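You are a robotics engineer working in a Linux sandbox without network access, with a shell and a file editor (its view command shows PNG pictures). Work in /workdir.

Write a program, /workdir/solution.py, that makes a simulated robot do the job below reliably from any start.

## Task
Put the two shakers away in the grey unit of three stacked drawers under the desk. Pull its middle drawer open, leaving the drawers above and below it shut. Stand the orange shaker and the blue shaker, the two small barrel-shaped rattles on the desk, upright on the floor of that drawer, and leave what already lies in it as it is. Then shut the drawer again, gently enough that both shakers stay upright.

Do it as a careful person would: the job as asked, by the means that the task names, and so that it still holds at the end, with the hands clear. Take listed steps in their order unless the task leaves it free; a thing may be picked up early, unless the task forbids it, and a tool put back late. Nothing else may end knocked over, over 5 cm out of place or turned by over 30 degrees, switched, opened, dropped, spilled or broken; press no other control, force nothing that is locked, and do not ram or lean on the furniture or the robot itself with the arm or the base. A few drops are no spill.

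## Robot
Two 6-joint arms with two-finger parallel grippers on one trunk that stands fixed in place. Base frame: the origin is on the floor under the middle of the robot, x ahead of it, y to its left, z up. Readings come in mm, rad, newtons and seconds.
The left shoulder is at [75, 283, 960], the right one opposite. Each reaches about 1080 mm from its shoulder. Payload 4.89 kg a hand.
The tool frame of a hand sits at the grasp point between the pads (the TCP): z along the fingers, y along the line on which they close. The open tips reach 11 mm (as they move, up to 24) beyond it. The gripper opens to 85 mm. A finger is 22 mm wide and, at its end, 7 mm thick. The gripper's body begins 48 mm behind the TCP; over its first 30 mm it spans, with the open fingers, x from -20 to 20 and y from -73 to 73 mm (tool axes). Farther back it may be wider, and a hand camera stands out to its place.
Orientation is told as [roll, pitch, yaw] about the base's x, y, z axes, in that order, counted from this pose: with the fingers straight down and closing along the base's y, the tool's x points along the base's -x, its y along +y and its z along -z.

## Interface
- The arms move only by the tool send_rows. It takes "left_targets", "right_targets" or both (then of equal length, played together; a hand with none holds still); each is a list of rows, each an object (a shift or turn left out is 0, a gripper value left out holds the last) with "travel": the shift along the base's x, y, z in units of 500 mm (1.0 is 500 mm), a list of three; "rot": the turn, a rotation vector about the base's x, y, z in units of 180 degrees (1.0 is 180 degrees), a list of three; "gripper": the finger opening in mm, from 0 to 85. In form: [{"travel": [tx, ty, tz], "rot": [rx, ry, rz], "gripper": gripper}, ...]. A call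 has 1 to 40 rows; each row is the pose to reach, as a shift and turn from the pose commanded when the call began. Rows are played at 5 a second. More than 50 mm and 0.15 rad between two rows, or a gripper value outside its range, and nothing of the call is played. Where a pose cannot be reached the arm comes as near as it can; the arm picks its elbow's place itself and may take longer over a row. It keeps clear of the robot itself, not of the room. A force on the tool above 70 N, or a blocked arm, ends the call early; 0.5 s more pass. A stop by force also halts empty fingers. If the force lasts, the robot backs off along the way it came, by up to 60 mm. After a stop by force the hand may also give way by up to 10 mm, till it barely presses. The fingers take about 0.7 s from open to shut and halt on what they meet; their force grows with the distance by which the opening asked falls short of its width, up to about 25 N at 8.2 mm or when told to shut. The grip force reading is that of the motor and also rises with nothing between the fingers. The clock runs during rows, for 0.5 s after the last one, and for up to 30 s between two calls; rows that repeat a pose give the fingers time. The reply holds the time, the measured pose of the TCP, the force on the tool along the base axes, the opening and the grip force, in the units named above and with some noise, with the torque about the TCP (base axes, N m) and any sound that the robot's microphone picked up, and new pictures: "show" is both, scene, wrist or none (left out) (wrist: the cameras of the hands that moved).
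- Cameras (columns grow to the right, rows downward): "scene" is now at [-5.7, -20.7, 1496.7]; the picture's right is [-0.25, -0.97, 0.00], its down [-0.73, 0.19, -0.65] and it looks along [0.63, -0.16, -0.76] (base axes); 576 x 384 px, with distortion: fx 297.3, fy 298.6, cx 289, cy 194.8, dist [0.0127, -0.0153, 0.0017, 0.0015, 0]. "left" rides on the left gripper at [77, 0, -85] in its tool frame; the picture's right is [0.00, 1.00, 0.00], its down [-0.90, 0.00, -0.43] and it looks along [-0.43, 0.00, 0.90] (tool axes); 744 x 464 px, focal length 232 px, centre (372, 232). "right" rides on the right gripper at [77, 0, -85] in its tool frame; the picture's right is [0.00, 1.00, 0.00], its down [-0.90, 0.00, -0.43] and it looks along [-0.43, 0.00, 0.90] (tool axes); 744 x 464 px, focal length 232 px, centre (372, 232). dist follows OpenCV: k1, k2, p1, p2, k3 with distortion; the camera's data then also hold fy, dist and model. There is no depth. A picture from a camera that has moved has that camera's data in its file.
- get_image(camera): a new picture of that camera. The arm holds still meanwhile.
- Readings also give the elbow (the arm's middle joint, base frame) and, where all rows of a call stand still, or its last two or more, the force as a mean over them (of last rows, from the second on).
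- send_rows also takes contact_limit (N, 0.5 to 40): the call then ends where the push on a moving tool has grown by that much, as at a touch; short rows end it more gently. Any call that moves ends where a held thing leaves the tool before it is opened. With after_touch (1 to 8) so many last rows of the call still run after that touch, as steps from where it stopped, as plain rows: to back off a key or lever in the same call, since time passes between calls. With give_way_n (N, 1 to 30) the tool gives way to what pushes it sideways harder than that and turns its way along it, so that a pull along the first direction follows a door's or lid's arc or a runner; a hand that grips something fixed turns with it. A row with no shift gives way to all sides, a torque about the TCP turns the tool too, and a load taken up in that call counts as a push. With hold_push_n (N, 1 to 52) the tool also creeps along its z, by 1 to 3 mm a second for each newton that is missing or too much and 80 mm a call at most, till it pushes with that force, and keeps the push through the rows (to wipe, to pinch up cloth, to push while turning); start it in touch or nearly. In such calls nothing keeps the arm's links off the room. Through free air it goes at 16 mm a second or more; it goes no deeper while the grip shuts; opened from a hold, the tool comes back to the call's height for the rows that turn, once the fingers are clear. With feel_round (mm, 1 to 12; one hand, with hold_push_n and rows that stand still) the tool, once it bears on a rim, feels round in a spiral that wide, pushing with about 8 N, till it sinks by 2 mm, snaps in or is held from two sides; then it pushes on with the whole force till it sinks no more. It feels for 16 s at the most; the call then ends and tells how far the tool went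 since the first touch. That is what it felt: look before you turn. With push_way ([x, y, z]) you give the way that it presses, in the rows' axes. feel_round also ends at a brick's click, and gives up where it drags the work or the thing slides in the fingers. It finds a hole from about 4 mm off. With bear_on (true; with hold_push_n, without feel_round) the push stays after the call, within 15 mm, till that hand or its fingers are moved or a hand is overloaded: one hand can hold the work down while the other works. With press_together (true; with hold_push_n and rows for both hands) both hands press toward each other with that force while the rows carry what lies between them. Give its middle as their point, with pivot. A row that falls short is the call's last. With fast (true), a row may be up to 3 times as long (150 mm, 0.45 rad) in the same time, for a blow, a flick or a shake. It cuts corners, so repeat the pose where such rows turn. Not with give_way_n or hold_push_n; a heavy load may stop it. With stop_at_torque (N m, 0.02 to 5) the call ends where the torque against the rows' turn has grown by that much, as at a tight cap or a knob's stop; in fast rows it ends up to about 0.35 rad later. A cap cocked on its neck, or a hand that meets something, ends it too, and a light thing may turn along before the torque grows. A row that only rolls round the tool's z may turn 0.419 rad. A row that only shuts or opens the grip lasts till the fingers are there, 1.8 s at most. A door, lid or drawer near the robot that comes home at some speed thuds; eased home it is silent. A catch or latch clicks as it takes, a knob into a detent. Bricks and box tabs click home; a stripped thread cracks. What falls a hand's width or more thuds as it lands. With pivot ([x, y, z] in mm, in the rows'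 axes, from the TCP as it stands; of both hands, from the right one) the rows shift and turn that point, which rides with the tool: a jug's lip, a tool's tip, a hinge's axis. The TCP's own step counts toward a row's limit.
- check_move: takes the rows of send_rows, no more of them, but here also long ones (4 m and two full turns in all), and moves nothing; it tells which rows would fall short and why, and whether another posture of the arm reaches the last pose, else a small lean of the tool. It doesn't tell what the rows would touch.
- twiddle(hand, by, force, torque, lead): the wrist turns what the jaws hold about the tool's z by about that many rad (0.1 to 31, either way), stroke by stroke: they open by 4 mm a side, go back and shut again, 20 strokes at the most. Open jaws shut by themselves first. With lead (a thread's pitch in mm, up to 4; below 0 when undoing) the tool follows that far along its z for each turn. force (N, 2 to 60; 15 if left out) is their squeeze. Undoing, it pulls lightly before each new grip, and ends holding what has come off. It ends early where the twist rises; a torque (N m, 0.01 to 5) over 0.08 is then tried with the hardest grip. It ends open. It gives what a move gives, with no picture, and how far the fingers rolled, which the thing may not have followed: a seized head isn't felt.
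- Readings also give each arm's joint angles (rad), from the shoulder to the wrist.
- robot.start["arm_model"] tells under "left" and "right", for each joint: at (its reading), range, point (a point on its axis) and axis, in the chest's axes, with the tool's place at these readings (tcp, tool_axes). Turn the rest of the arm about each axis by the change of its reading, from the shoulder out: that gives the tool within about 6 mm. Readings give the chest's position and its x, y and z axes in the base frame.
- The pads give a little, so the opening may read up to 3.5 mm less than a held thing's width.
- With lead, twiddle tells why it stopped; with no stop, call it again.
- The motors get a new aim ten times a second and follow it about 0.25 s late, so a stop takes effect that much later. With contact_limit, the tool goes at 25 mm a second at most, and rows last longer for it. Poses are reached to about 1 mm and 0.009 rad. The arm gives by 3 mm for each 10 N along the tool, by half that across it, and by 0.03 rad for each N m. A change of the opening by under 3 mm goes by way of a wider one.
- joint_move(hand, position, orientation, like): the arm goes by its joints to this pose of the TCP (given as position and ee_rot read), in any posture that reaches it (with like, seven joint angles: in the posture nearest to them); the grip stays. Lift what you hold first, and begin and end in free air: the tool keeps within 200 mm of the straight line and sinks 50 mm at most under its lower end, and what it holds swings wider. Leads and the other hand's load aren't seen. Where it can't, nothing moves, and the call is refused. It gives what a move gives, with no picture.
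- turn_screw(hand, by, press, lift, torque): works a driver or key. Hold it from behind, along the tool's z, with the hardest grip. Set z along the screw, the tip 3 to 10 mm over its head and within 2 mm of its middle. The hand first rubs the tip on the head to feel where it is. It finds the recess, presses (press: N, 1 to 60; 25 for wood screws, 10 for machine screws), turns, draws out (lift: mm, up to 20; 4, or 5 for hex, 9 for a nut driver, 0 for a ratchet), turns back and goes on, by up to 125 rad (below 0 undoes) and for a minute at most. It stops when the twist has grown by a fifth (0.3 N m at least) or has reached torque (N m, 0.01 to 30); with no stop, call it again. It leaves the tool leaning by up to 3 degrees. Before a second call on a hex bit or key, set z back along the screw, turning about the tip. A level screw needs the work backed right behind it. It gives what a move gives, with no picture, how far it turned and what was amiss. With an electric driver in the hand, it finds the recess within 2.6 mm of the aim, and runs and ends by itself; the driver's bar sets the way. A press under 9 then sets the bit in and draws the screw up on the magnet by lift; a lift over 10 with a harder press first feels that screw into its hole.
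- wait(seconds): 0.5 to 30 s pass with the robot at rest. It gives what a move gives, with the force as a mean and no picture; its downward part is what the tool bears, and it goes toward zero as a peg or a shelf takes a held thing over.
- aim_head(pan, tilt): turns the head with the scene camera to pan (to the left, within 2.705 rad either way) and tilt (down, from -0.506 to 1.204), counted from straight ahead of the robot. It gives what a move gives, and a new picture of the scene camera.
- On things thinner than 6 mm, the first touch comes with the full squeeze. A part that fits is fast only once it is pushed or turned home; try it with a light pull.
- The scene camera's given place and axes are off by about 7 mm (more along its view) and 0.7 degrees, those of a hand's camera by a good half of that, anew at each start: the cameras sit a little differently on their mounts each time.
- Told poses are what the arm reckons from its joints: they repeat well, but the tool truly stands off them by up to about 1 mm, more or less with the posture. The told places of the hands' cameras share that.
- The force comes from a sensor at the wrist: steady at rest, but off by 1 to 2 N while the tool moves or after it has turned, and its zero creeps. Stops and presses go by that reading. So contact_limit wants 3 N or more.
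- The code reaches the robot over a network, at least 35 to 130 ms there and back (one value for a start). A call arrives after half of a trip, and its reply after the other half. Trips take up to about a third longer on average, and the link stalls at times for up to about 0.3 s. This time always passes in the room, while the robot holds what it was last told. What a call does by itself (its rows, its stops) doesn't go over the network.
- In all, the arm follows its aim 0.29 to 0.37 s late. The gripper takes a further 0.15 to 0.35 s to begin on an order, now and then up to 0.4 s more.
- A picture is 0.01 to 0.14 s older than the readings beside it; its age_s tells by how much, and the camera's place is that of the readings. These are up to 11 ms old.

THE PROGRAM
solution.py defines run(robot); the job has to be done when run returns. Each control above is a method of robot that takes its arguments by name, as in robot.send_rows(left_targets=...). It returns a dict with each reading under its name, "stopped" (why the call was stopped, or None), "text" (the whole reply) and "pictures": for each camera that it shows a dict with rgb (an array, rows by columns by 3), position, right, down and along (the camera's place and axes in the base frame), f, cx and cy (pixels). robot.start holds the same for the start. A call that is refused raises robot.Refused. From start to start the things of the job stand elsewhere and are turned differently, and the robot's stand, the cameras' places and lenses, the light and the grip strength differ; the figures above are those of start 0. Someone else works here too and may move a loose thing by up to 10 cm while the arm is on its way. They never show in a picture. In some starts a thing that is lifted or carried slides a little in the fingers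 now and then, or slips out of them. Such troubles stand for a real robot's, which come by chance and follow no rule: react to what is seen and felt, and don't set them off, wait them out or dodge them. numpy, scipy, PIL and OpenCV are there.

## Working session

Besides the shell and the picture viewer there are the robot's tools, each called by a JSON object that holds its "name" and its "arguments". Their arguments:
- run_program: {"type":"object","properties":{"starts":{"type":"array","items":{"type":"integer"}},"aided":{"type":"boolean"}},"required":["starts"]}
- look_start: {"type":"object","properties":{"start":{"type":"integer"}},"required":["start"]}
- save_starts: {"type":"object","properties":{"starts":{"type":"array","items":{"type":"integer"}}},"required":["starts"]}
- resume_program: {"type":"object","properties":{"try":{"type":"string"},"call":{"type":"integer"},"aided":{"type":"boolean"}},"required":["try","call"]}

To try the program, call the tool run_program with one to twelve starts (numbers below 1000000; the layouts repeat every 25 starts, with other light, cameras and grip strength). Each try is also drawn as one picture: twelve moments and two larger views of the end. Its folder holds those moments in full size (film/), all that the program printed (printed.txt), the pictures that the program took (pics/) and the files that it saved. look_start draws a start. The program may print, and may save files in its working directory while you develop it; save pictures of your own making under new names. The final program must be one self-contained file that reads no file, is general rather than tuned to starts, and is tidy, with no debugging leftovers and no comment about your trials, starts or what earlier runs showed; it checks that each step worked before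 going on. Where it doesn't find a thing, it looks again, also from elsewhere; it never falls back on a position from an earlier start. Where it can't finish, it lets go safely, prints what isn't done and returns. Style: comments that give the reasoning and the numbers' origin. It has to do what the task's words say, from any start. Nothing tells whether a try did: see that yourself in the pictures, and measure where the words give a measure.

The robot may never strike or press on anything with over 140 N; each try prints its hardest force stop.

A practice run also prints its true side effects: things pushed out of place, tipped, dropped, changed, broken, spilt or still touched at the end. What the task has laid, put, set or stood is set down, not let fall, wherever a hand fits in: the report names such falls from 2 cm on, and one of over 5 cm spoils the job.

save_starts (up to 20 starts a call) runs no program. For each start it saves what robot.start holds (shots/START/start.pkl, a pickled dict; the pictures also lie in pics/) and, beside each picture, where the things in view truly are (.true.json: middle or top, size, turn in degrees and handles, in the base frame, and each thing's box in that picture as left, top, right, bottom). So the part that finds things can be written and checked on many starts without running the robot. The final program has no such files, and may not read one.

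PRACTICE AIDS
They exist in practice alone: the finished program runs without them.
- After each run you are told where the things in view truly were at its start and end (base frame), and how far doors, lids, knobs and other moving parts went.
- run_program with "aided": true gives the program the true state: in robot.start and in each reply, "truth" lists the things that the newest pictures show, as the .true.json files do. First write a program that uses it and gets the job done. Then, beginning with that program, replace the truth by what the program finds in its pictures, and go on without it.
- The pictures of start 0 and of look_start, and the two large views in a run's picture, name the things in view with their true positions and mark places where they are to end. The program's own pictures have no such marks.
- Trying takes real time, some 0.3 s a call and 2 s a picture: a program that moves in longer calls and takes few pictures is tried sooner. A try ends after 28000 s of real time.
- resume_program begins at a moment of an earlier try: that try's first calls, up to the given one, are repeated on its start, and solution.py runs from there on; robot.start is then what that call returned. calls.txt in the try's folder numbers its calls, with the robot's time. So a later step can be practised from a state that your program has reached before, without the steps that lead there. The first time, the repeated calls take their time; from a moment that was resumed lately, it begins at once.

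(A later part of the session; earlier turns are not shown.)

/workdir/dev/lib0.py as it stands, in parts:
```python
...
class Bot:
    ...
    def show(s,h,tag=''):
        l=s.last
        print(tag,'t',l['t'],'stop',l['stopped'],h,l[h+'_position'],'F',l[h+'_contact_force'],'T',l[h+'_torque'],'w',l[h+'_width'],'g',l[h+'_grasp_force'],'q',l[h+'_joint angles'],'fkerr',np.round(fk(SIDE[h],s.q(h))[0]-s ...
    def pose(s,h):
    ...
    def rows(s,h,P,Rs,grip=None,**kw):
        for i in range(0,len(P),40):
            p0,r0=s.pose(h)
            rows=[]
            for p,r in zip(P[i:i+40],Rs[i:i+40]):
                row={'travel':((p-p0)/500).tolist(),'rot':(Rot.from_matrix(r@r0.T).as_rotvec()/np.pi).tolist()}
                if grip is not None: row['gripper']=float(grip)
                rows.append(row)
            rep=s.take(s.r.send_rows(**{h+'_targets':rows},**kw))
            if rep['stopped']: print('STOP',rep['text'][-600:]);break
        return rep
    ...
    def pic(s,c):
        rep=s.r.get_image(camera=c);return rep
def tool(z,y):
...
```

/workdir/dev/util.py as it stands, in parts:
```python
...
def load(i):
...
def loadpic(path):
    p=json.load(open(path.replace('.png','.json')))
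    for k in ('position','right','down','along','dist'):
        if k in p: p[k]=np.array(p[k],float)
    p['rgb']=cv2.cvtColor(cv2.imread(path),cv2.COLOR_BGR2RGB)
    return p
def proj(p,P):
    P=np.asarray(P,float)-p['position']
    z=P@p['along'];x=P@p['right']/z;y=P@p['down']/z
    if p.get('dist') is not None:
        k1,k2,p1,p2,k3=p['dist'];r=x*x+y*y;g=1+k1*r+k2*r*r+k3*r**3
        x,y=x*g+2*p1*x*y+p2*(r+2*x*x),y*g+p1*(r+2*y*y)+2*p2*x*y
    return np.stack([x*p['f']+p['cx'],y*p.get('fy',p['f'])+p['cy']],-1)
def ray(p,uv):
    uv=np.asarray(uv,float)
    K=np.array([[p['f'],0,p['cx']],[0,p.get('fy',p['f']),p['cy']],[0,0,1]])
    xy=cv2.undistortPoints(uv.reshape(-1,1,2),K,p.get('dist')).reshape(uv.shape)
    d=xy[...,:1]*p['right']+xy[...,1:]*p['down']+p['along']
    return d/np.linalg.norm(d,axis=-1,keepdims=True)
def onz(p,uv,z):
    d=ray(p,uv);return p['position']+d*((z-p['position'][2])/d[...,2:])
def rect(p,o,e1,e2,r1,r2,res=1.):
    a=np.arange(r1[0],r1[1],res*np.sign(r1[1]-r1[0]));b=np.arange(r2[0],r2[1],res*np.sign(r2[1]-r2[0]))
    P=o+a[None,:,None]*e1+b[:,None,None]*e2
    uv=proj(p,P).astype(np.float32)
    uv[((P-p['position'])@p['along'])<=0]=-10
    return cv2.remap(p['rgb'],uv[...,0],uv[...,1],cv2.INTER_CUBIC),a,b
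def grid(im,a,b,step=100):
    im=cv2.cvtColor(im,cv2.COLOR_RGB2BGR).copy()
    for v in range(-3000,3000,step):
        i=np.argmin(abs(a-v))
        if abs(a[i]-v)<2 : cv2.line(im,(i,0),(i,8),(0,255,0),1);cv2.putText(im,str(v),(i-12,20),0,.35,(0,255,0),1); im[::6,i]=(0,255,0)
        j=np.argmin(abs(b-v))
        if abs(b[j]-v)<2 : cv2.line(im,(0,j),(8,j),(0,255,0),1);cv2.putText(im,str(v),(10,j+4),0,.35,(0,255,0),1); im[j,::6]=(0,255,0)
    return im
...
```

View /workdir/view/a.png

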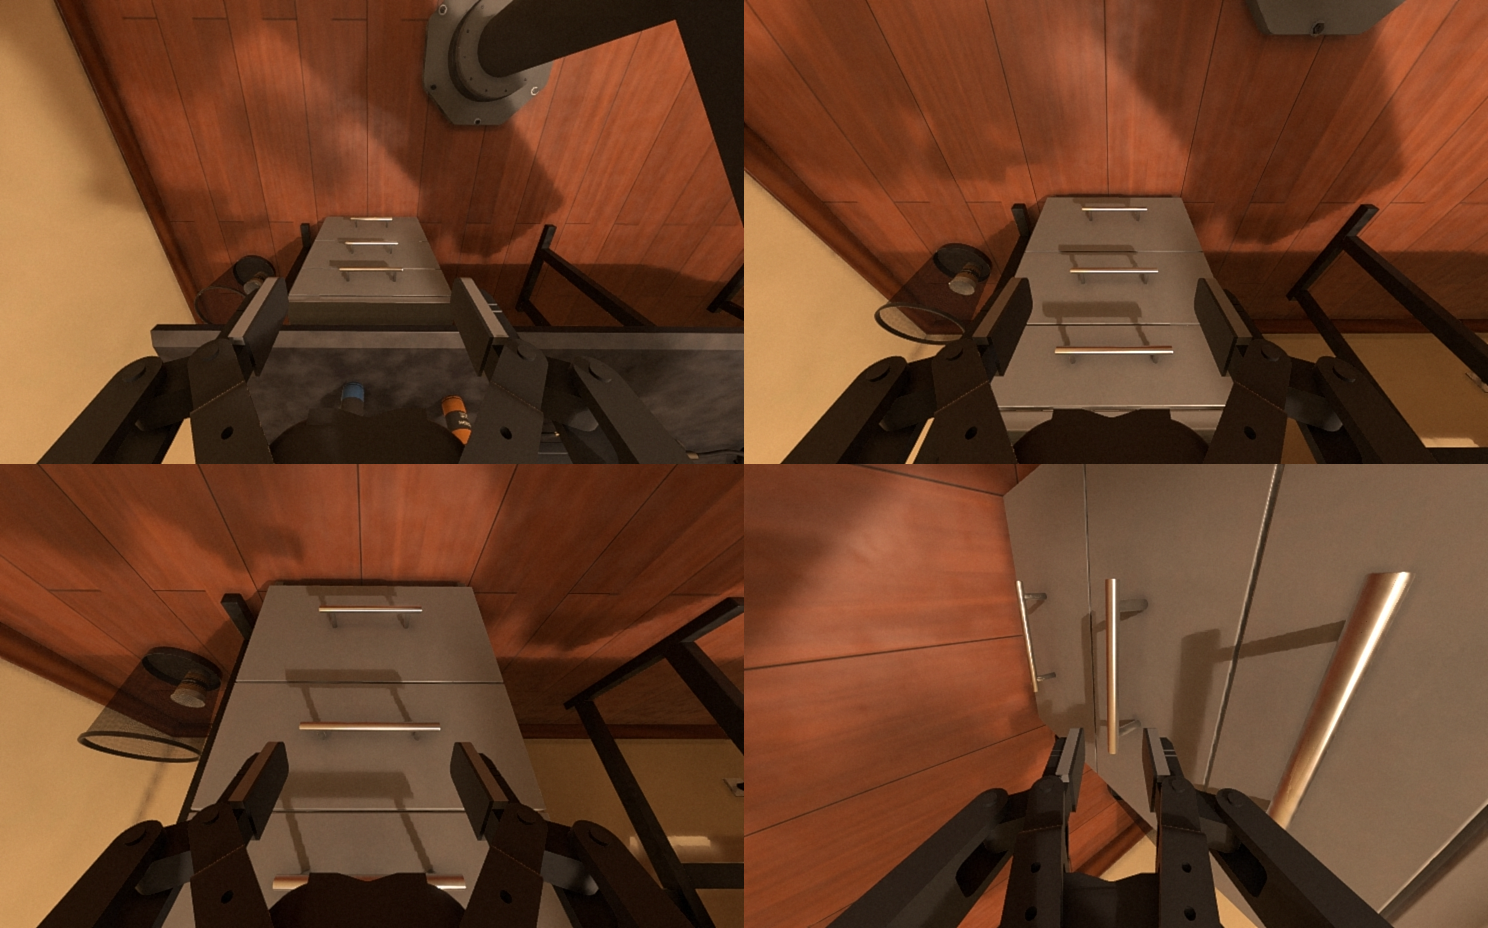

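View /workdir/view/b.png

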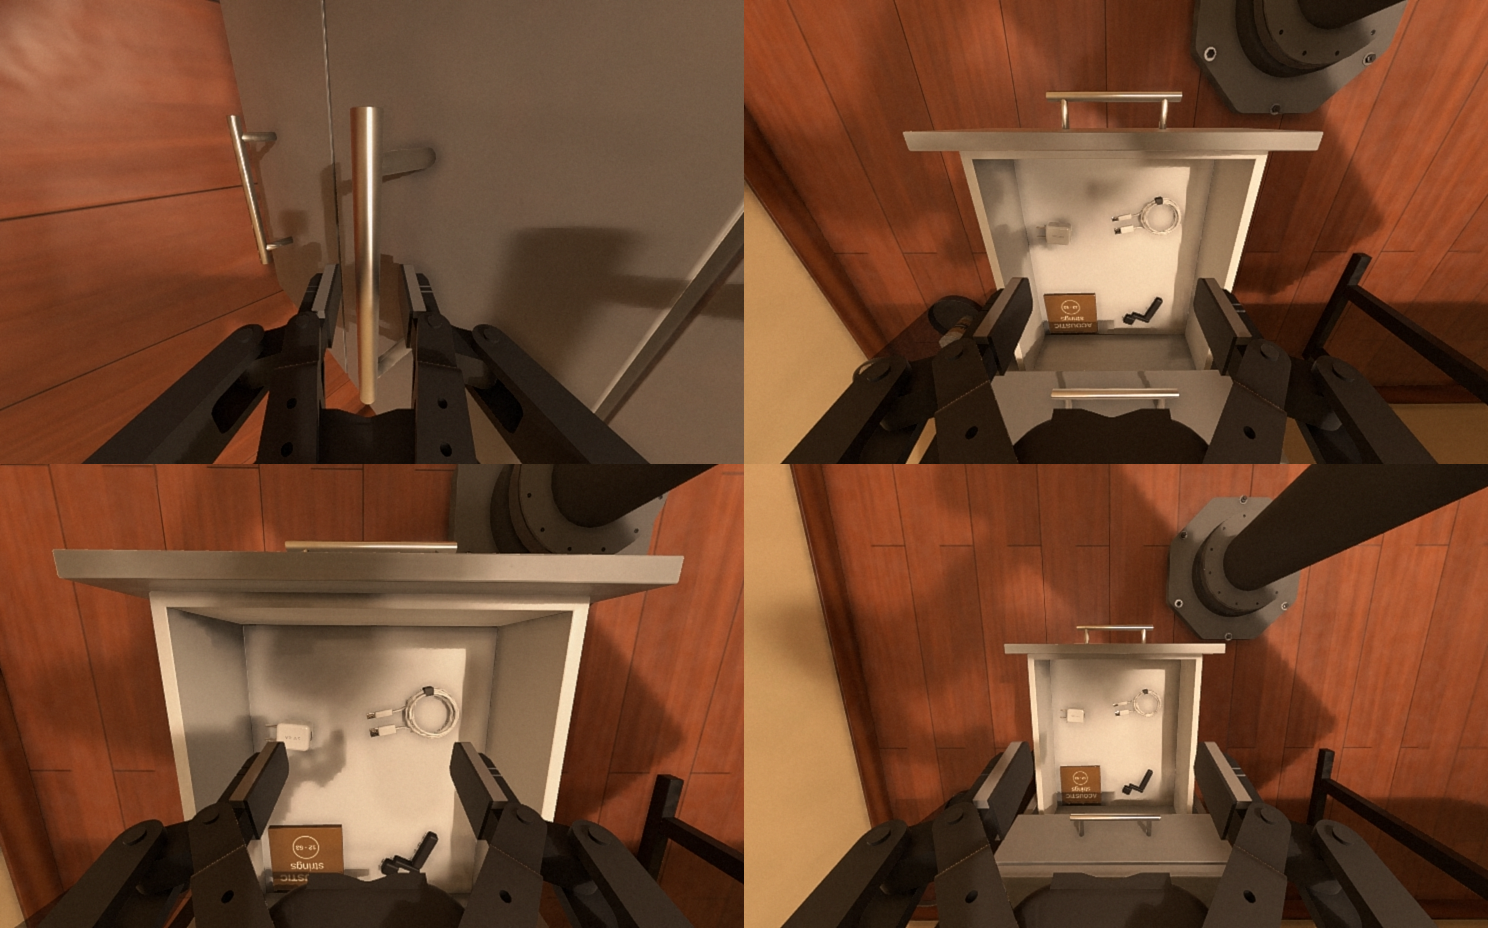

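```bash
cd /workdir/dev; python3 - <<'E'
from util import *
np.set_printoptions(precision=1,suppress=True,linewidth=200)
s=load(1);R,o=s['R'],s['o'];d='../runs/004_start1/pics/'
P={k:loadpic(d+f'{k:03d}_right.png') for k in (2,3,4,5,8,23,24,25)}
def tri(obs):
    A=np.zeros((3,3));b=np.zeros(3)
    for k,uv in obs:
        r=ray(P[k],uv);M=np.eye(3)-np.outer(r,r);A+=M;b+=M@P[k]['position']
    X=np.linalg.solve(A,b)
    return (X-o)@R,[np.round(proj(P[k],X)-uv,1).tolist() for k,uv in obs]
print('top',tri([(2,(339,270)),(3,(311,351)),(4,(273,419))]),tri([(2,(403,269)),(3,(429,351)),(4,(466,419))]))
print('mid',tri([(2,(345,243)),(3,(326,271)),(4,(299,262)),(8,(367,107))]),tri([(2,(398,243)),(3,(414,271)),(4,(440,262)),(8,(368,402))]))
print('bot',tri([(2,(350,218)),(3,(337,209)),(4,(319,145)),(8,(233,116))]),tri([(2,(392,218)),(3,(403,209)),(4,(422,145)),(8,(265,263))]))
print('post foot',tri([(5,(400,141)),(8,(428,157))]))
print('front top corners',tri([(23,(159,131)),(24,(53,85)),(25,(260,181))]),tri([(23,(578,132)),(24,(684,92)),(25,(481,180))]))
print('front top inner',tri([(23,(164,149)),(24,(57,113)),(25,(262,190))]),tri([(23,(574,150)),(24,(680,119)),(25,(480,189))]))
print('box inner top',tri([(23,(229,159)),(24,(167,142)),(25,(290,195))]),tri([(23,(512,161)),(24,(574,147)),(25,(452,195))]))
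print('box outer top',tri([(23,(216,151)),(24,(150,126)),(25,(284,191))]),tri([(23,(525,153)),(24,(590,132)),(25,(458,191))]))
print('packet',tri([(23,(300,293)),(24,(269,361)),(25,(316,302))]),tri([(23,(352,293)),(24,(342,360)),(25,(356,302))]))
print('floor corners',onz(P[24],(244,160),312)@R-o@R,onz(P[24],(497,163),312)@R-o@R)
print('cab bottom',tri([(2,(325,216)),(3,(301,197)),(4,(268,122))]),tri([(2,(416,217)),(3,(441,197)),(4,(473,122))]))
print('desk corner',onz(P[2],(153,331),750)@R-o@R, onz(P[2],(700,333),750)@R-o@R,onz(P[2],(700,349),750)@R-o@R)
ims=[]
for k in (23,24,25):
    im,a,b=rect(P[k],o+[0,0,312],R[:,1],R[:,0],(230,-230),(200,-400),0.9);ims.append(grid(im,a,b,50))
cv2.imwrite('../view/a.png',np.hstack(ims))
E
```

```text
top (array([  1.8, -89.1, 518.7]), [[0.4, 0.0], [-0.4, 0.3], [-0.6, -0.4]]) (array([ -2.1,  81.9, 519.1]), [[0.3, 0.1], [0.3, -0.9], [-1.2, 1.0]])
mid (array([-72.3, -31.7, 438.5]), [[16.6, -10.7], [25.0, 3.6], [33.2, 46.7], [-59.3, 708.6]]) (array([-47.8,  66.9, 415.8]), [[-2.9, -6.5], [-1.4, 2.2], [3.8, 27.2], [-52.5, -184.4]])
bot (array([-59.1, -33. , 273. ]), [[13.4, -2.6], [19.0, 7.1], [25.5, 23.2], [-12.5, 178.2]]) (array([-74. ,  47.3, 304.8]), [[-5.2, -3.2], [-6.8, 10.6], [-5.8, 34.8], [-124.4, -63.8]])
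post foot (array([ 32.7,  61.5, 369.7]), [[0.4, -0.7], [-0.7, 1.2]])
front top corners (array([-319. , -212.4,  453.9]), [[0.1, 1.2], [0.3, 1.0], [0.1, -0.9]]) (array([-317.3,  204.2,  456.3]), [[-0.5, 0.4], [-0.1, -0.8], [0.3, 0.0]])
front top inner (array([-301.9, -209.7,  457.3]), [[1.6, 1.7], [-0.3, -0.7], [-0.5, -0.7]]) (array([-300.5,  203.2,  458.7]), [[-1.7, 0.5], [1.0, -1.6], [0.6, 0.1]])
box inner top (array([-289.7, -167.9,  423.7]), [[-0.5, -0.6], [0.0, 0.2], [0.3, 0.2]]) (array([-287.4,  160.6,  429.4]), [[-0.7, -1.1], [1.1, -0.9], [0.2, 0.8]])
box outer top (array([-299.3, -177.2,  428.1]), [[-0.2, -0.8], [-1.5, 2.2], [0.6, -0.5]]) (array([-296.7,  170.8,  431.9]), [[-1.5, -1.3], [2.9, 1.0], [-0.0, 0.1]])
packet (array([   4.4, -156.3,  310.4]), [[-0.2, 0.2], [0.0, -0.4], [0.2, 0.1]]) (array([  5.6, -45.4, 308.1]), [[-0.6, -0.3], [0.0, 0.5], [0.5, 0.0]])
floor corners [-289.4 -165.8  312. ] [-287.3  161.   312. ]
cab bottom (array([  36.9, -217.7,   43. ]), [[0.5, 0.6], [0.6, 0.0], [-2.4, -1.4]]) (array([ 26.7, 201. ,  62.5]), [[1.4, -0.6], [-2.8, 0.4], [0.8, 0.7]])
desk corner [ -31.  -377.8  750. ] [-32.8 559.1 750. ] [  6.8 583.2 750. ]
```

View /workdir/view/a.png

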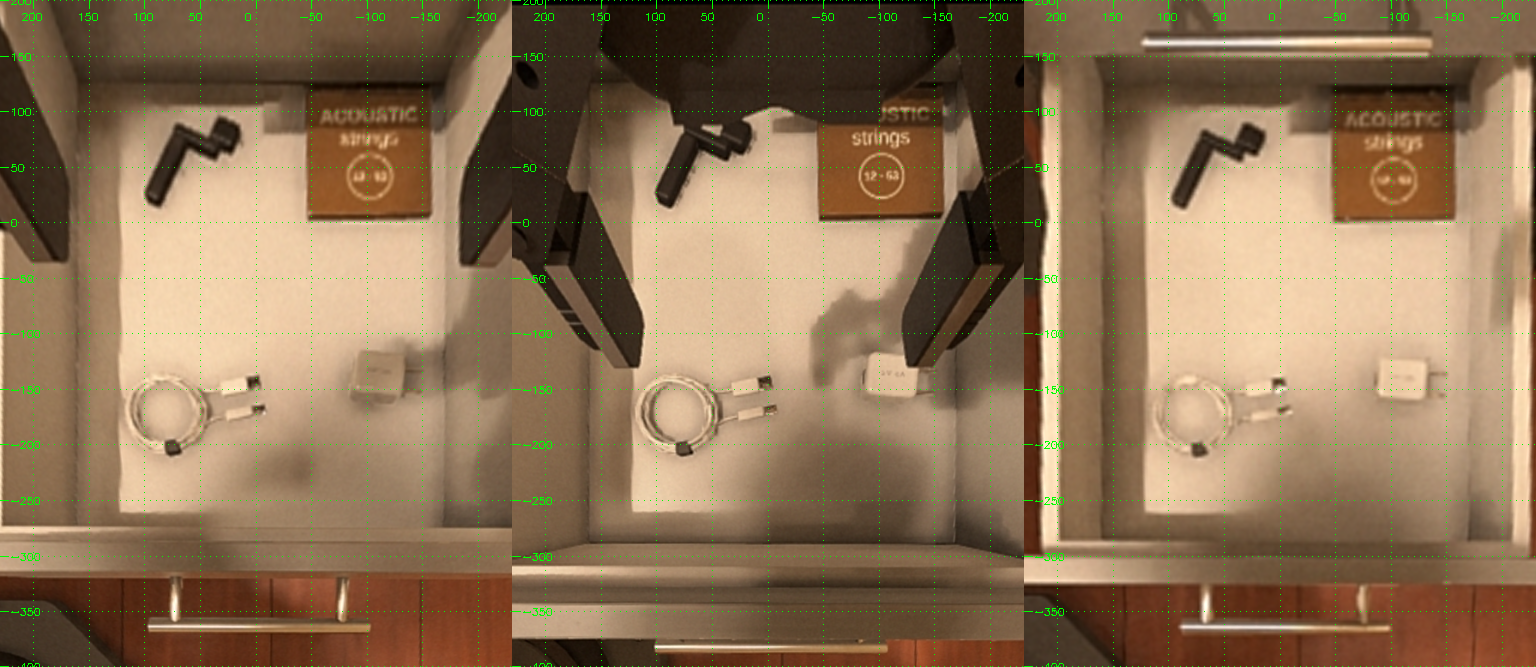

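```bash
mkdir -p /workdir/dev/src; cd /workdir/dev; python3 - <<'E'
from util import *
# do the other desk things keep their place relative to the unit?
from collections import defaultdict
D=defaultdict(set)
for i in range(25):
    s=load(i)
    for t in s['things']:
        if t['name'] not in('shaker',): D[t['name']].add(tuple((np.round((np.array(t['centre'])-s['o'])@s['R']/10)*10).astype(int).tolist()))
for k,v in D.items(): print(k,sorted(v))
s=load(1);R,o=s['R'],s['o'];d='../runs/004_start1/pics/'
P={k:loadpic(d+f'{k:03d}_right.png') for k in (2,3,4,5,8)}
def tri(obs):
    A=np.zeros((3,3));b=np.zeros(3)
    for k,uv in obs:
        r=ray(P[k],uv);M=np.eye(3)-np.outer(r,r);A+=M;b+=M@P[k]['position']
    X=np.linalg.solve(A,b)
    return np.round((X-o)@R,1)
print('mid',tri([(2,(345,243)),(3,(326,271)),(4,(299,262)),(8,(368,402))]),tri([(2,(398,243)),(3,(414,271)),(4,(440,262)),(8,(367,107))]))
print('bot',tri([(2,(350,218)),(3,(337,209)),(4,(319,145)),(8,(265,263))]),tri([(2,(392,218)),(3,(403,209)),(4,(422,145)),(8,(233,116))]))
E
cat > src/a_arm.py <<'E'
UP = np.array([0.0, 0.0, 1.0])
HANDS = {"left": 1.0, "right": -1.0}


class Failed(Exception):
    """A step did not work; the message says what is wrong."""


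def unit(v):
    v = np.asarray(v, float)
    return v / np.linalg.norm(v, axis=-1, keepdims=True)


def dot(a, b):
    return (a * b).sum(-1)


def turned(axis, angle):
    """Rotation matrices about one axis, for one angle or for many."""
    return Rotation.from_rotvec(np.multiply.outer(angle, axis)).as_matrix()


def tool_axes(z, y):
    """The tool frame (as columns) with the fingers along z that close along y."""
    z = unit(z)
    y = unit(y - z * dot(y, z)[..., None])
    return np.stack([np.cross(y, z), y, z], -1)


# ---------------------------------------------------------------- the arms
# The lengths (mm) and ranges (rad) are those of robot.start["arm_model"], with the joints
# turned back to zero. The right arm is the left one's mirror image. The robot keeps itself
# clear of its own body only, so the program needs this model to keep it clear of the room.

MOUNT = np.array([60.0, 420.0, 960.0])
UPPER_ARM, FOREARM, WRIST_SIDE, WRIST_LINK, HAND_LENGTH = 425.0, 392.0, 134.0, 100.0, 242.0
# The wrist's bend is kept between 0 and pi, as the arms start: both ends are singular.
JOINT_LOW = np.array([-2.967, -1.658, 0.035, -1.152, 0.15, -3.054])
JOINT_HIGH = np.array([2.967, 1.955, 2.862, 4.765, np.pi - 0.15, 3.054])
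# What counts as a comfortable distance from each joint's limit. The elbow wants most,
# because near the straight arm a few mm use up much of its angle.
JOINT_SLACK = np.array([0.2, 0.1, 0.35, 0.15, 0.3, 0.12])
FINGERS_DOWN = np.diag([-1.0, 1.0, -1.0])


def arm_plane(pan):
    """The outward direction in the arm's plane, and the plane's normal."""
    c, s = np.cos(pan), np.sin(pan)
    return np.stack([c, -s, 0 * c], -1), np.stack([s, c, 0 * c], -1)


def joints_for(hand, position, axes):
    """Inverse kinematics, elbow up. Out of reach gives a straight elbow, below its range."""
    mirror = np.array([1.0, HANDS[hand], 1.0])
    tcp, z, x = np.broadcast_arrays(position * mirror - MOUNT, axes[..., 2] * mirror,
                                    axes[..., 0] * mirror)
    wrist = tcp - HAND_LENGTH * z
    radius = np.maximum(np.hypot(wrist[..., 0], wrist[..., 1]), WRIST_SIDE)
    pan = -np.arctan2(wrist[..., 1], wrist[..., 0]) - np.arcsin(WRIST_SIDE / radius)
    out, normal = arm_plane(pan)
    bend = np.arccos(np.clip(-dot(z, normal), -1, 1))
    link = unit(np.cross(z, normal) + 1e-9 * out)
    roll = np.arctan2(dot(np.cross(z, link), x), -dot(link, x))
    reach = wrist - WRIST_LINK * link
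    r, h = dot(reach, out), reach[..., 2]
    cosine = (r * r + h * h - UPPER_ARM ** 2 - FOREARM ** 2) / (2 * UPPER_ARM * FOREARM)
    elbow = np.arccos(np.clip(cosine, -1, 1))
    lift = np.arctan2(r, h) - np.arctan2(FOREARM * np.sin(elbow), UPPER_ARM + FOREARM * np.cos(elbow))
    pitch = lift + elbow - np.arctan2(-link[..., 2], dot(link, out))
    wrap = (JOINT_LOW[3] + JOINT_HIGH[3]) / 2 - np.pi
    return np.stack([pan, lift, elbow, (pitch - wrap) % (2 * np.pi) + wrap, bend, roll], -1)


def skeleton(hand, q):
    """Forward kinematics: the joints' places, the arm plane's normal and the tool's pose."""
    out, normal = arm_plane(q[..., 0])
    lift, elbow, pitch, bend, roll = (q[..., i, None] for i in range(1, 6))
    shoulder = MOUNT + 0 * out
    middle = shoulder + UPPER_ARM * (np.sin(lift) * out + np.cos(lift) * UP)
    end = middle + FOREARM * (np.sin(lift + elbow) * out + np.cos(lift + elbow) * UP)
    link = np.cos(lift + elbow - pitch) * out - np.sin(lift + elbow - pitch) * UP
    wrist = end - WRIST_SIDE * normal + WRIST_LINK * link
    z = -normal * np.cos(bend) - np.cross(link, normal) * np.sin(bend)
    x = -link * np.cos(roll) + np.cross(z, link) * np.sin(roll)
    mirror = np.array([1.0, HANDS[hand], 1.0])
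    shoulder, middle, end, wrist, normal, z, x = (
        v * mirror for v in (shoulder, middle, end, wrist, normal, z, x))
    axes = np.stack([x, np.cross(z, x), z], -1)
    return shoulder, middle, end, wrist, normal, wrist + HAND_LENGTH * z, axes


def tool_pose(hand, q):
    return skeleton(hand, q)[-2:]


def joint_ease(q):
    """1 or more where every joint is comfortably inside its range, below 0 outside it."""
    return (np.minimum(q - JOINT_LOW, JOINT_HIGH - q) / JOINT_SLACK).min(-1)


def arm_balls(hand, q, opening):
    """The arm wrapped in balls: (centres, radii) of the arm, the hand and the fingertips."""
    shoulder, middle, end, wrist, normal, tcp, axes = skeleton(hand, q)
    inner = end - WRIST_SIDE * normal
    # Tubes as (from, to, radius, balls); the upper arm runs 138 mm beside the arm's plane.
    tubes = [(shoulder - 138 * normal, middle - 138 * normal, 54, 7),
             (middle - 20 * normal, middle - 147 * normal, 58, 3),
             (middle - 7 * normal, end - 7 * normal, 41, 10),
             (end + 13 * normal, inner, 43, 4),
             (inner, wrist + 0.1 * (wrist - inner), 43, 3),
             (wrist - 20 * axes[..., 2], wrist + 80 * axes[..., 2], 43, 3)]
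    centres = np.stack([a + (b - a) * t for a, b, _, n in tubes for t in np.linspace(0, 1, n)], -2)
    radii = np.array([r for _, _, r, n in tubes for _ in range(n)], float)
    # x, y, z in the tool frame and radius: the gripper's body, its linkage, the camera.
    half = opening / 2
    body = np.array([(0, 0, -125, 42), (0, 0, -95, 42), (82, 0, -96, 33), (50, 0, -120, 25)]
                    + [(0, y, -66, 24) for y in (-50, -25, 0, 25, 50)]
                    + [(0, s * (half + 17), -36, 17) for s in (-1, 1)], float)
    tips = np.array([(0, s * (half + 3), z, 12) for s in (-1, 1) for z in (-12, 9)], float)
    to_base = np.swapaxes(axes, -1, -2)
    return [(centres, radii)] + [(tcp[..., None, :] + b[:, :3] @ to_base, b[:, 3]) for b in (body, tips)]

E
cat > src/b_room.py <<'E'

# ---------------------------------------------------------------- the furniture
# Sizes (mm) of the drawer unit, the desk and the shakers, triangulated from hand-camera
# pictures. They are told in the unit's frame: its origin is on the floor under the middle of
# the shut handles, u runs into the unit, v to the left, z up. Where that frame lies is found
# anew each time.

BAR_HEIGHTS = (161.0, 368.0, 519.0)
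BAR_LENGTH, BAR_RADIUS = 170.0, 6.0
FRONT = 38.0                    # the drawer fronts, behind the bars
UNIT_HALF_WIDTH, UNIT_TOP = 210.0, 605.0
DRAWER_FLOOR = 312.0
DRAWER_INSIDE = (70.0, 482.0, 164.0)    # u from, u to (when shut) and half the width
DESK_TOP, DESK_EDGE, DESK_END = 750.0, -32.0, -380.0
SHAKER_HEIGHT, SHAKER_RADIUS = 90.0, 21.0
GOOD_GAP = 25.0                 # clearance that covers the cameras' and this model's errors


def box_gap(points, low, high):
    """Signed distance from points to a box."""
    d = np.maximum(np.asarray(low) - points, points - np.asarray(high))
    return np.linalg.norm(np.maximum(d, 0), axis=-1) + np.minimum(d.max(-1), 0)


def ball_gap(a, b):
    """The least gap between two sets of (centres, radii)."""
    d = np.linalg.norm(a[0][..., :, None, :] - b[0][..., None, :, :], axis=-1)
    return (d - a[1][:, None] - b[1]).min((-1, -2))


class Shaker:
    """Where a shaker is: its middle, and its axis from foot to cap."""

    def __init__(self, centre, axis=UP):
        self.centre, self.axis = np.array(centre, float), unit(axis)

    @property
    def lean(self):
        return np.arccos(min(1.0, abs(self.axis[2])))

    def balls(self):
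        reach = SHAKER_HEIGHT / 2 - SHAKER_RADIUS
        return self.centre + np.outer([-reach, 0, reach], self.axis), np.full(3, SHAKER_RADIUS + 2)


class Room:
    """The unit's frame, the drawer's travel, and the clearance of an arm from everything."""

    def __init__(self, x, y, yaw):
        self.place(x, y, yaw)
        self.pulled = 0.0
        self.shakers = {}

    def place(self, x, y, yaw):
        self.origin, self.yaw, self.axes = np.array([x, y, 0.0]), yaw, turned(UP, yaw)
        self.inward, self.leftward = self.axes[:, 0], self.axes[:, 1]

    def to_base(self, point):
        return self.origin + np.asarray(point, float) @ self.axes.T

    def to_unit(self, point):
        return (point - self.origin) @ self.axes

    def solid_boxes(self):
        half, out = DRAWER_INSIDE[2], self.pulled
        return [((DESK_EDGE, DESK_END, DESK_TOP - 40), (900, 3000, DESK_TOP)),
                ((FRONT, -UNIT_HALF_WIDTH, 0), (600, UNIT_HALF_WIDTH, UNIT_TOP)),
                ((-6, -BAR_LENGTH / 2, BAR_HEIGHTS[2] - 6), (FRONT, BAR_LENGTH / 2, BAR_HEIGHTS[2] + 6)),
                ((-3000, -3000, 0), (3000, -980, 3000)),                        # the side wall
                ((FRONT - out, -UNIT_HALF_WIDTH, 280), (57 - out, UNIT_HALF_WIDTH, 457)),
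                ((57 - out, -half - 12, 280), (DRAWER_INSIDE[0] - out, half + 12, 430)),
                ((57 - out, -half - 12, 280), (FRONT + 20, -half, 430)),
                ((57 - out, half, 280), (FRONT + 20, half + 12, 430)),
                ((57 - out, -half, 280), (FRONT + 20, half, DRAWER_FLOOR))]

    def cluttered_boxes(self):
        """Space left to other things. Only the fingertips, guided by sight, go in there."""
        half, out = DRAWER_INSIDE[2], self.pulled
        return [((310, DESK_END, DESK_TOP), (900, 3000, DESK_TOP + 115)),       # low equipment
                ((440, DESK_END, DESK_TOP), (900, 3000, 1400)),                 # bottles, screens
                ((280, 600, DESK_TOP), (900, 3000, 1200)),                      # a microphone
                ((57 - out, -half, 280), (FRONT + 20, half, DRAWER_FLOOR + 28)),
                ((-6 - out, -BAR_LENGTH / 2, BAR_HEIGHTS[1] - 6), (FRONT - out, BAR_LENGTH / 2, BAR_HEIGHTS[1] + 6))]

    def gap(self, hand, q, opening, other, skip=None):
        """The least clearance of the arm at the joint angles q (one set or many).

        other holds the other arm's balls; skip names a shaker that the hand is to touch."""
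        arm, body, tips = arm_balls(hand, q, opening)
        centres = np.concatenate([arm[0], body[0], tips[0]], -2)
        radii = np.concatenate([arm[1], body[1], tips[1]])
        local, blunt = self.to_unit(centres), len(radii) - len(tips[1])
        gaps = np.min([box_gap(local, *box) for box in self.solid_boxes()], 0) - radii
        # The fingertips are placed by sight to a few mm, so they need less room than the arm.
        gaps[..., blunt:] += 15
        clutter = np.min([box_gap(local[..., :blunt, :], *box) for box in self.cluttered_boxes()], 0)
        found = [gaps.min(-1), (clutter - radii[:blunt]).min(-1), ball_gap((centres, radii), other) - 15]
        # The robot's own beam, column and head, which the first balls of the upper arm adjoin.
        free = centres[..., 2:, :]
        trunk = np.minimum(box_gap(free, (-120, -555, 750), (175, 555, 800)),
                           np.hypot(free[..., 0], free[..., 1]) - np.where(free[..., 2] < 800, 90, 70))
        found.append((trunk - radii[2:]).min(-1))
        # The hand against its own upper arm, elbow and forearm (the first 18 balls).
        found.append(ball_gap((centres[..., len(arm[1]):, :], radii[len(arm[1]):]),
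                              (arm[0][..., :18, :], arm[1][:18])))
        for name, shaker in self.shakers.items():
            if name != skip:
                found.append(ball_gap((centres, radii), shaker.balls()) + 10)
        return np.min(found, 0)

E
cat > src/c_move.py <<'E'

# ---------------------------------------------------------------- moving

def other_hand(hand):
    return "right" if hand == "left" else "left"


def straight(start, end, spacing=5.0):
    """Closely spaced poses from one (position, axes) to another."""
    turn = Rotation.from_matrix(end[1] @ start[1].T).as_rotvec()
    count = 2 + int(max(np.linalg.norm(end[0] - start[0]), 300 * np.linalg.norm(turn)) / spacing)
    t = np.linspace(0, 1, count)[:, None]
    return start[0] + t * (end[0] - start[0]), Rotation.from_rotvec(t * turn).as_matrix() @ start[1]


def joint_line(a, b, spacing=0.02):
    return np.linspace(a, b, 2 + int(np.abs(b - a).max() / spacing))


class Driver:
    """The robot with its latest readings, and moves that keep clear of the room."""

    def __init__(self, robot):
        self.robot, self.now, self.room = robot, dict(robot.start), None
        self.random = np.random.default_rng(0)

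    def call(self, control, **arguments):
        reply = getattr(self.robot, control)(**arguments)
        self.now.update(reply)
        return reply

    def picture(self, camera):
        return View(self.call("get_image", camera=camera)["pictures"][camera])

    def pose(self, hand):
        turn = Rotation.from_euler("xyz", self.now[hand + "_ee_rot"]).as_matrix()
        return np.array(self.now[hand + "_position"], float), turn @ FINGERS_DOWN

    def joints(self, hand):
        # The readings list seven angles; the third stands for a joint that this arm lacks.
        return np.delete(np.array(self.now[hand + "_joint angles"], float), 2)

    def opening(self, hand):
        return self.now[hand + "_width"]

    def force(self, hand):
        return np.array(self.now[hand + "_contact_force"], float)

    def ease(self, hand, q, opening=85.0, skip=None, other_q=None):
        """How comfortable joint angles are: 1 or more is ample, 0 is at a limit or in touch."""
        other = other_hand(hand)
        parts = arm_balls(other, self.joints(other) if other_q is None else other_q, 85.0)
        balls = [np.concatenate(column) for column in zip(*parts)]
        flat = q.reshape(-1, 6)
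        ease = joint_ease(flat)
        inside = np.flatnonzero(ease > 0)
        for some in np.array_split(inside, 1 + len(inside) // 500):
            if len(some):
                gap = self.room.gap(hand, flat[some], opening, balls, skip)
                ease[some] = np.minimum(ease[some], gap / GOOD_GAP)
        return ease.reshape(q.shape[:-1])

    def set_opening(self, hand, opening):
        return self.call("send_rows", **{hand + "_targets": [{"gripper": float(opening)}]})

    def follow(self, hand, path, step=40.0, opening=None, **options):
        """Play closely spaced poses at about step mm a row. Returns why it stopped, or None."""
        positions, axes = path
        shifts = np.linalg.norm(np.diff(positions, axis=0), axis=1)
        turns = Rotation.from_matrix(axes[1:] @ np.swapaxes(axes[:-1], 1, 2)).magnitude()
        # 40 mm and 0.12 rad a row stay under the limits of 50 mm and 0.15 rad.
        rows_used = np.r_[0, np.cumsum(np.maximum(shifts / step, turns / 0.12) + 1e-9)]
        # Speed up and slow down over two rows, so that nothing held or carried is jolted.
        speeds = np.ones(int(rows_used[-1]) + 3)
        speeds[[1, -2]], speeds[[0, -1]] = 0.7, 0.3
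        marks = np.minimum(np.cumsum(speeds) / speeds.sum() * rows_used[-1], rows_used[-1])
        places = np.stack([np.interp(marks, rows_used, c) for c in positions.T], 1)
        frames = Slerp(rows_used, Rotation.from_matrix(axes))(marks).as_matrix()
        for some in np.array_split(np.arange(len(marks)), 1 + (len(marks) - 1) // 40):
            position, frame = self.pose(hand)
            rows = [{"travel": ((places[i] - position) / 500).tolist(),
                     "rot": (Rotation.from_matrix(frames[i] @ frame.T).as_rotvec() / np.pi).tolist()}
                    for i in some]
            if opening is not None:
                rows[0]["gripper"] = float(opening)
            stopped = self.call("send_rows", **{hand + "_targets": rows}, **options)["stopped"]
            if stopped:
                return stopped
        return None

    def move_to(self, hand, position, axes=None, **options):
        start = self.pose(hand)
        return self.follow(hand, straight(start, (position, start[1] if axes is None else axes)), **options)

    def move_by(self, hand, shift, **options):
        return self.move_to(hand, self.pose(hand)[0] + shift, **options)

    def route(self, hand, goal, opening):
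        """Joint angles from here to the goal, by way of random clear postures where needed."""
        start = self.joints(hand)
        ends = self.ease(hand, np.array([start, goal]), opening)
        for wanted in (1.5, 1.0, 0.6, 0.3):
            nodes = start + (goal - start) * self.random.uniform(0, 1, (400, 1))
            nodes += self.random.normal(0, 1, nodes.shape) * self.random.uniform(0.1, 0.6, (400, 1))
            nodes = np.vstack([start, goal, nodes[self.ease(hand, nodes, opening) > wanted][:150]])
            # The joints near the shoulder sweep most, so their turns cost most.
            lengths = cdist(*[nodes * [3, 3, 2.5, 1.2, 1, 0.5]] * 2) + 0.05
            checked = set()
            for _ in range(300):
                before = dijkstra(lengths, indices=1, return_predecessors=True)[1]
                chain = [0]
                while chain[-1] > 1 or chain == [0]:
                    chain.append(before[chain[-1]])
                if chain[-1] != 1:
                    break
                for a, b in sorted(set(zip(chain, chain[1:])) - checked):
                    line = joint_line(nodes[a], nodes[b], 0.03)
                    # Close to a tight start or goal, no more room is asked than there is.
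                    need = np.min([np.full(len(line), wanted)]
                                  + [ends[i] - 0.1 + 2 * np.abs(line - nodes[i]).max(1) for i in (0, 1)], 0)
                    if (self.ease(hand, line, opening) < need).any():
                        lengths[a, b] = lengths[b, a] = np.inf
                        break
                    checked.add((a, b))
                else:
                    return np.vstack([joint_line(nodes[a], nodes[b]) for a, b in zip(chain, chain[1:])])
        raise Failed(f"no clear way for the {hand} arm")

    def travel(self, hand, goal, opening=85.0):
        """Take the empty hand through free air to these joint angles."""
        if np.abs(goal - self.joints(hand)).max() < 0.01:
            return
        way = self.route(hand, goal, max(opening, self.opening(hand)))
        stopped = self.follow(hand, tool_pose(hand, way), opening=opening)
        if stopped or np.linalg.norm(self.pose(hand)[0] - tool_pose(hand, goal)[0]) > 15:
            raise Failed(f"the {hand} arm did not arrive ({stopped or 'fell short'})")

E
cat > src/d_view.py <<'E'

# ---------------------------------------------------------------- pictures

class View:
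    """A picture with its camera's geometry."""

    def __init__(self, picture):
        self.rgb, self.position = picture["rgb"], np.array(picture["position"], float)
        self.axes = np.array([picture["right"], picture["down"], picture["along"]], float).T
        self.focal = np.array([picture["f"], picture.get("fy", picture["f"])])
        self.centre = np.array([picture["cx"], picture["cy"]])
        self.dist = picture.get("dist")

E
cat > dbg.py <<'E'


# ======== development logging (not part of the final program)
import pickle as _pickle, time as _time, traceback as _tb
class _Spy:
    def __init__(s, robot):
        s._r = robot; s.start = robot.start; s.Refused = robot.Refused; s.log = []; s.n = 0
        s.log.append(('start', {}, s._slim(robot.start)))
    def _slim(s, rep):
        return {k: v for k, v in rep.items() if k != 'pictures'}
    def __getattr__(s, name):
        def f(**kw):
            rep = getattr(s._r, name)(**kw); s.n += 1
            s.log.append((name, kw, s._slim(rep)))
            h = 'left' if 'left_targets' in kw else 'right' if 'right_targets' in kw else None
            with open('trace.txt', 'a') as o:
                if h:
                    print(s.n, name, h, len(kw[h + '_targets']), {k: v for k, v in kw.items() if 'targets' not in k}, 't', rep['t'], rep[h + '_position'], 'F', rep[h + '_contact_force'], 'w', rep[h + '_width'], 'g', rep[h + '_grasp_force'], 'STOP ' + str(rep['stopped']) if rep['stopped'] else '', {k: v for k, v in rep.items() if 'sound' in k}, file=o)
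                else: print(s.n, name, kw, file=o)
                tr = [(t['centre'], t.get('tilt')) for t in rep.get('truth', []) or [] if t['name'] == 'shaker']
                if tr and rep.get('pictures'): print('      truth', tr, file=o)
            return rep
        return f
def note(*a):
    with open('trace.txt', 'a') as o: print('   #', *a, file=o)
_run = run
def run(robot):
    np.set_printoptions(precision=2, suppress=True, linewidth=200)
    spy = _Spy(robot); t0 = _time.process_time()
    try: _run(spy)
    except Exception: print(_tb.format_exc())
    finally:
        _pickle.dump(spy.log, open('log.pkl', 'wb')); note('cpu', _time.process_time() - t0)
E
cat > src/0_head.py <<'E'
"""Put the two shakers away in the middle drawer of the unit under the desk."""

import cv2
import numpy as np
from scipy.optimize import least_squares, minimize
from scipy.sparse.csgraph import dijkstra
from scipy.spatial.distance import cdist
from scipy.spatial.transform import Rotation, Slerp

E
cat > src/f_plan.py <<'E'

# ---------------------------------------------------------------- choosing poses

# The hand camera's place and its axes (right, down, along, as columns) in the tool frame.
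CAMERA_AT = np.array([77.0, 0.0, -85.0])
CAMERA_AXES = np.array([[0.0, 1.0, 0.0], [-0.902, 0.0, -0.431], [-0.431, 0.0, 0.902]]).T
BAR_OPENING = 34.0      # 11 mm of play on each side of the bar, and the tips still miss the front
BAR_DEPTH = 6.0         # the bar lies this far beyond the TCP: mid-pad when the fingers are shut
GRIP_RISE = 10.0        # above a shaker's middle: its cap then stays 13 mm from the palm
HOVER = 100.0           # from here the tips clear a shaker's cap, and it is in mid-picture
CARRY_RISE = 120.0      # a carried shaker's foot passes 30 mm over the other's cap
RELEASE_OPENING = 66.0  # 12 mm of play on each side of a shaker that has been set down


def rest_joints(hand):
    """High beside its own shoulder, out of the other arm's way and the head camera's view."""
    side = HANDS[hand]
    return joints_for(hand, np.array([430.0, 470.0 * side, 1080.0]), turned(UP, 0.3 * side) @ FINGERS_DOWN)


def viewpoints(driver, target, eyes, hands=tuple(HANDS)):
    """(cost, hand, joints) that put a hand camera at one of the eyes, facing the target.

    Earlier eyes are preferred. The fingers fill the picture's lower corners, so the target is
    put 12 degrees above its middle."""
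    choices = []
    rolls = np.radians(np.arange(0, 360, 20))
    for rank, eye in enumerate(eyes):
        along = unit(target - eye)
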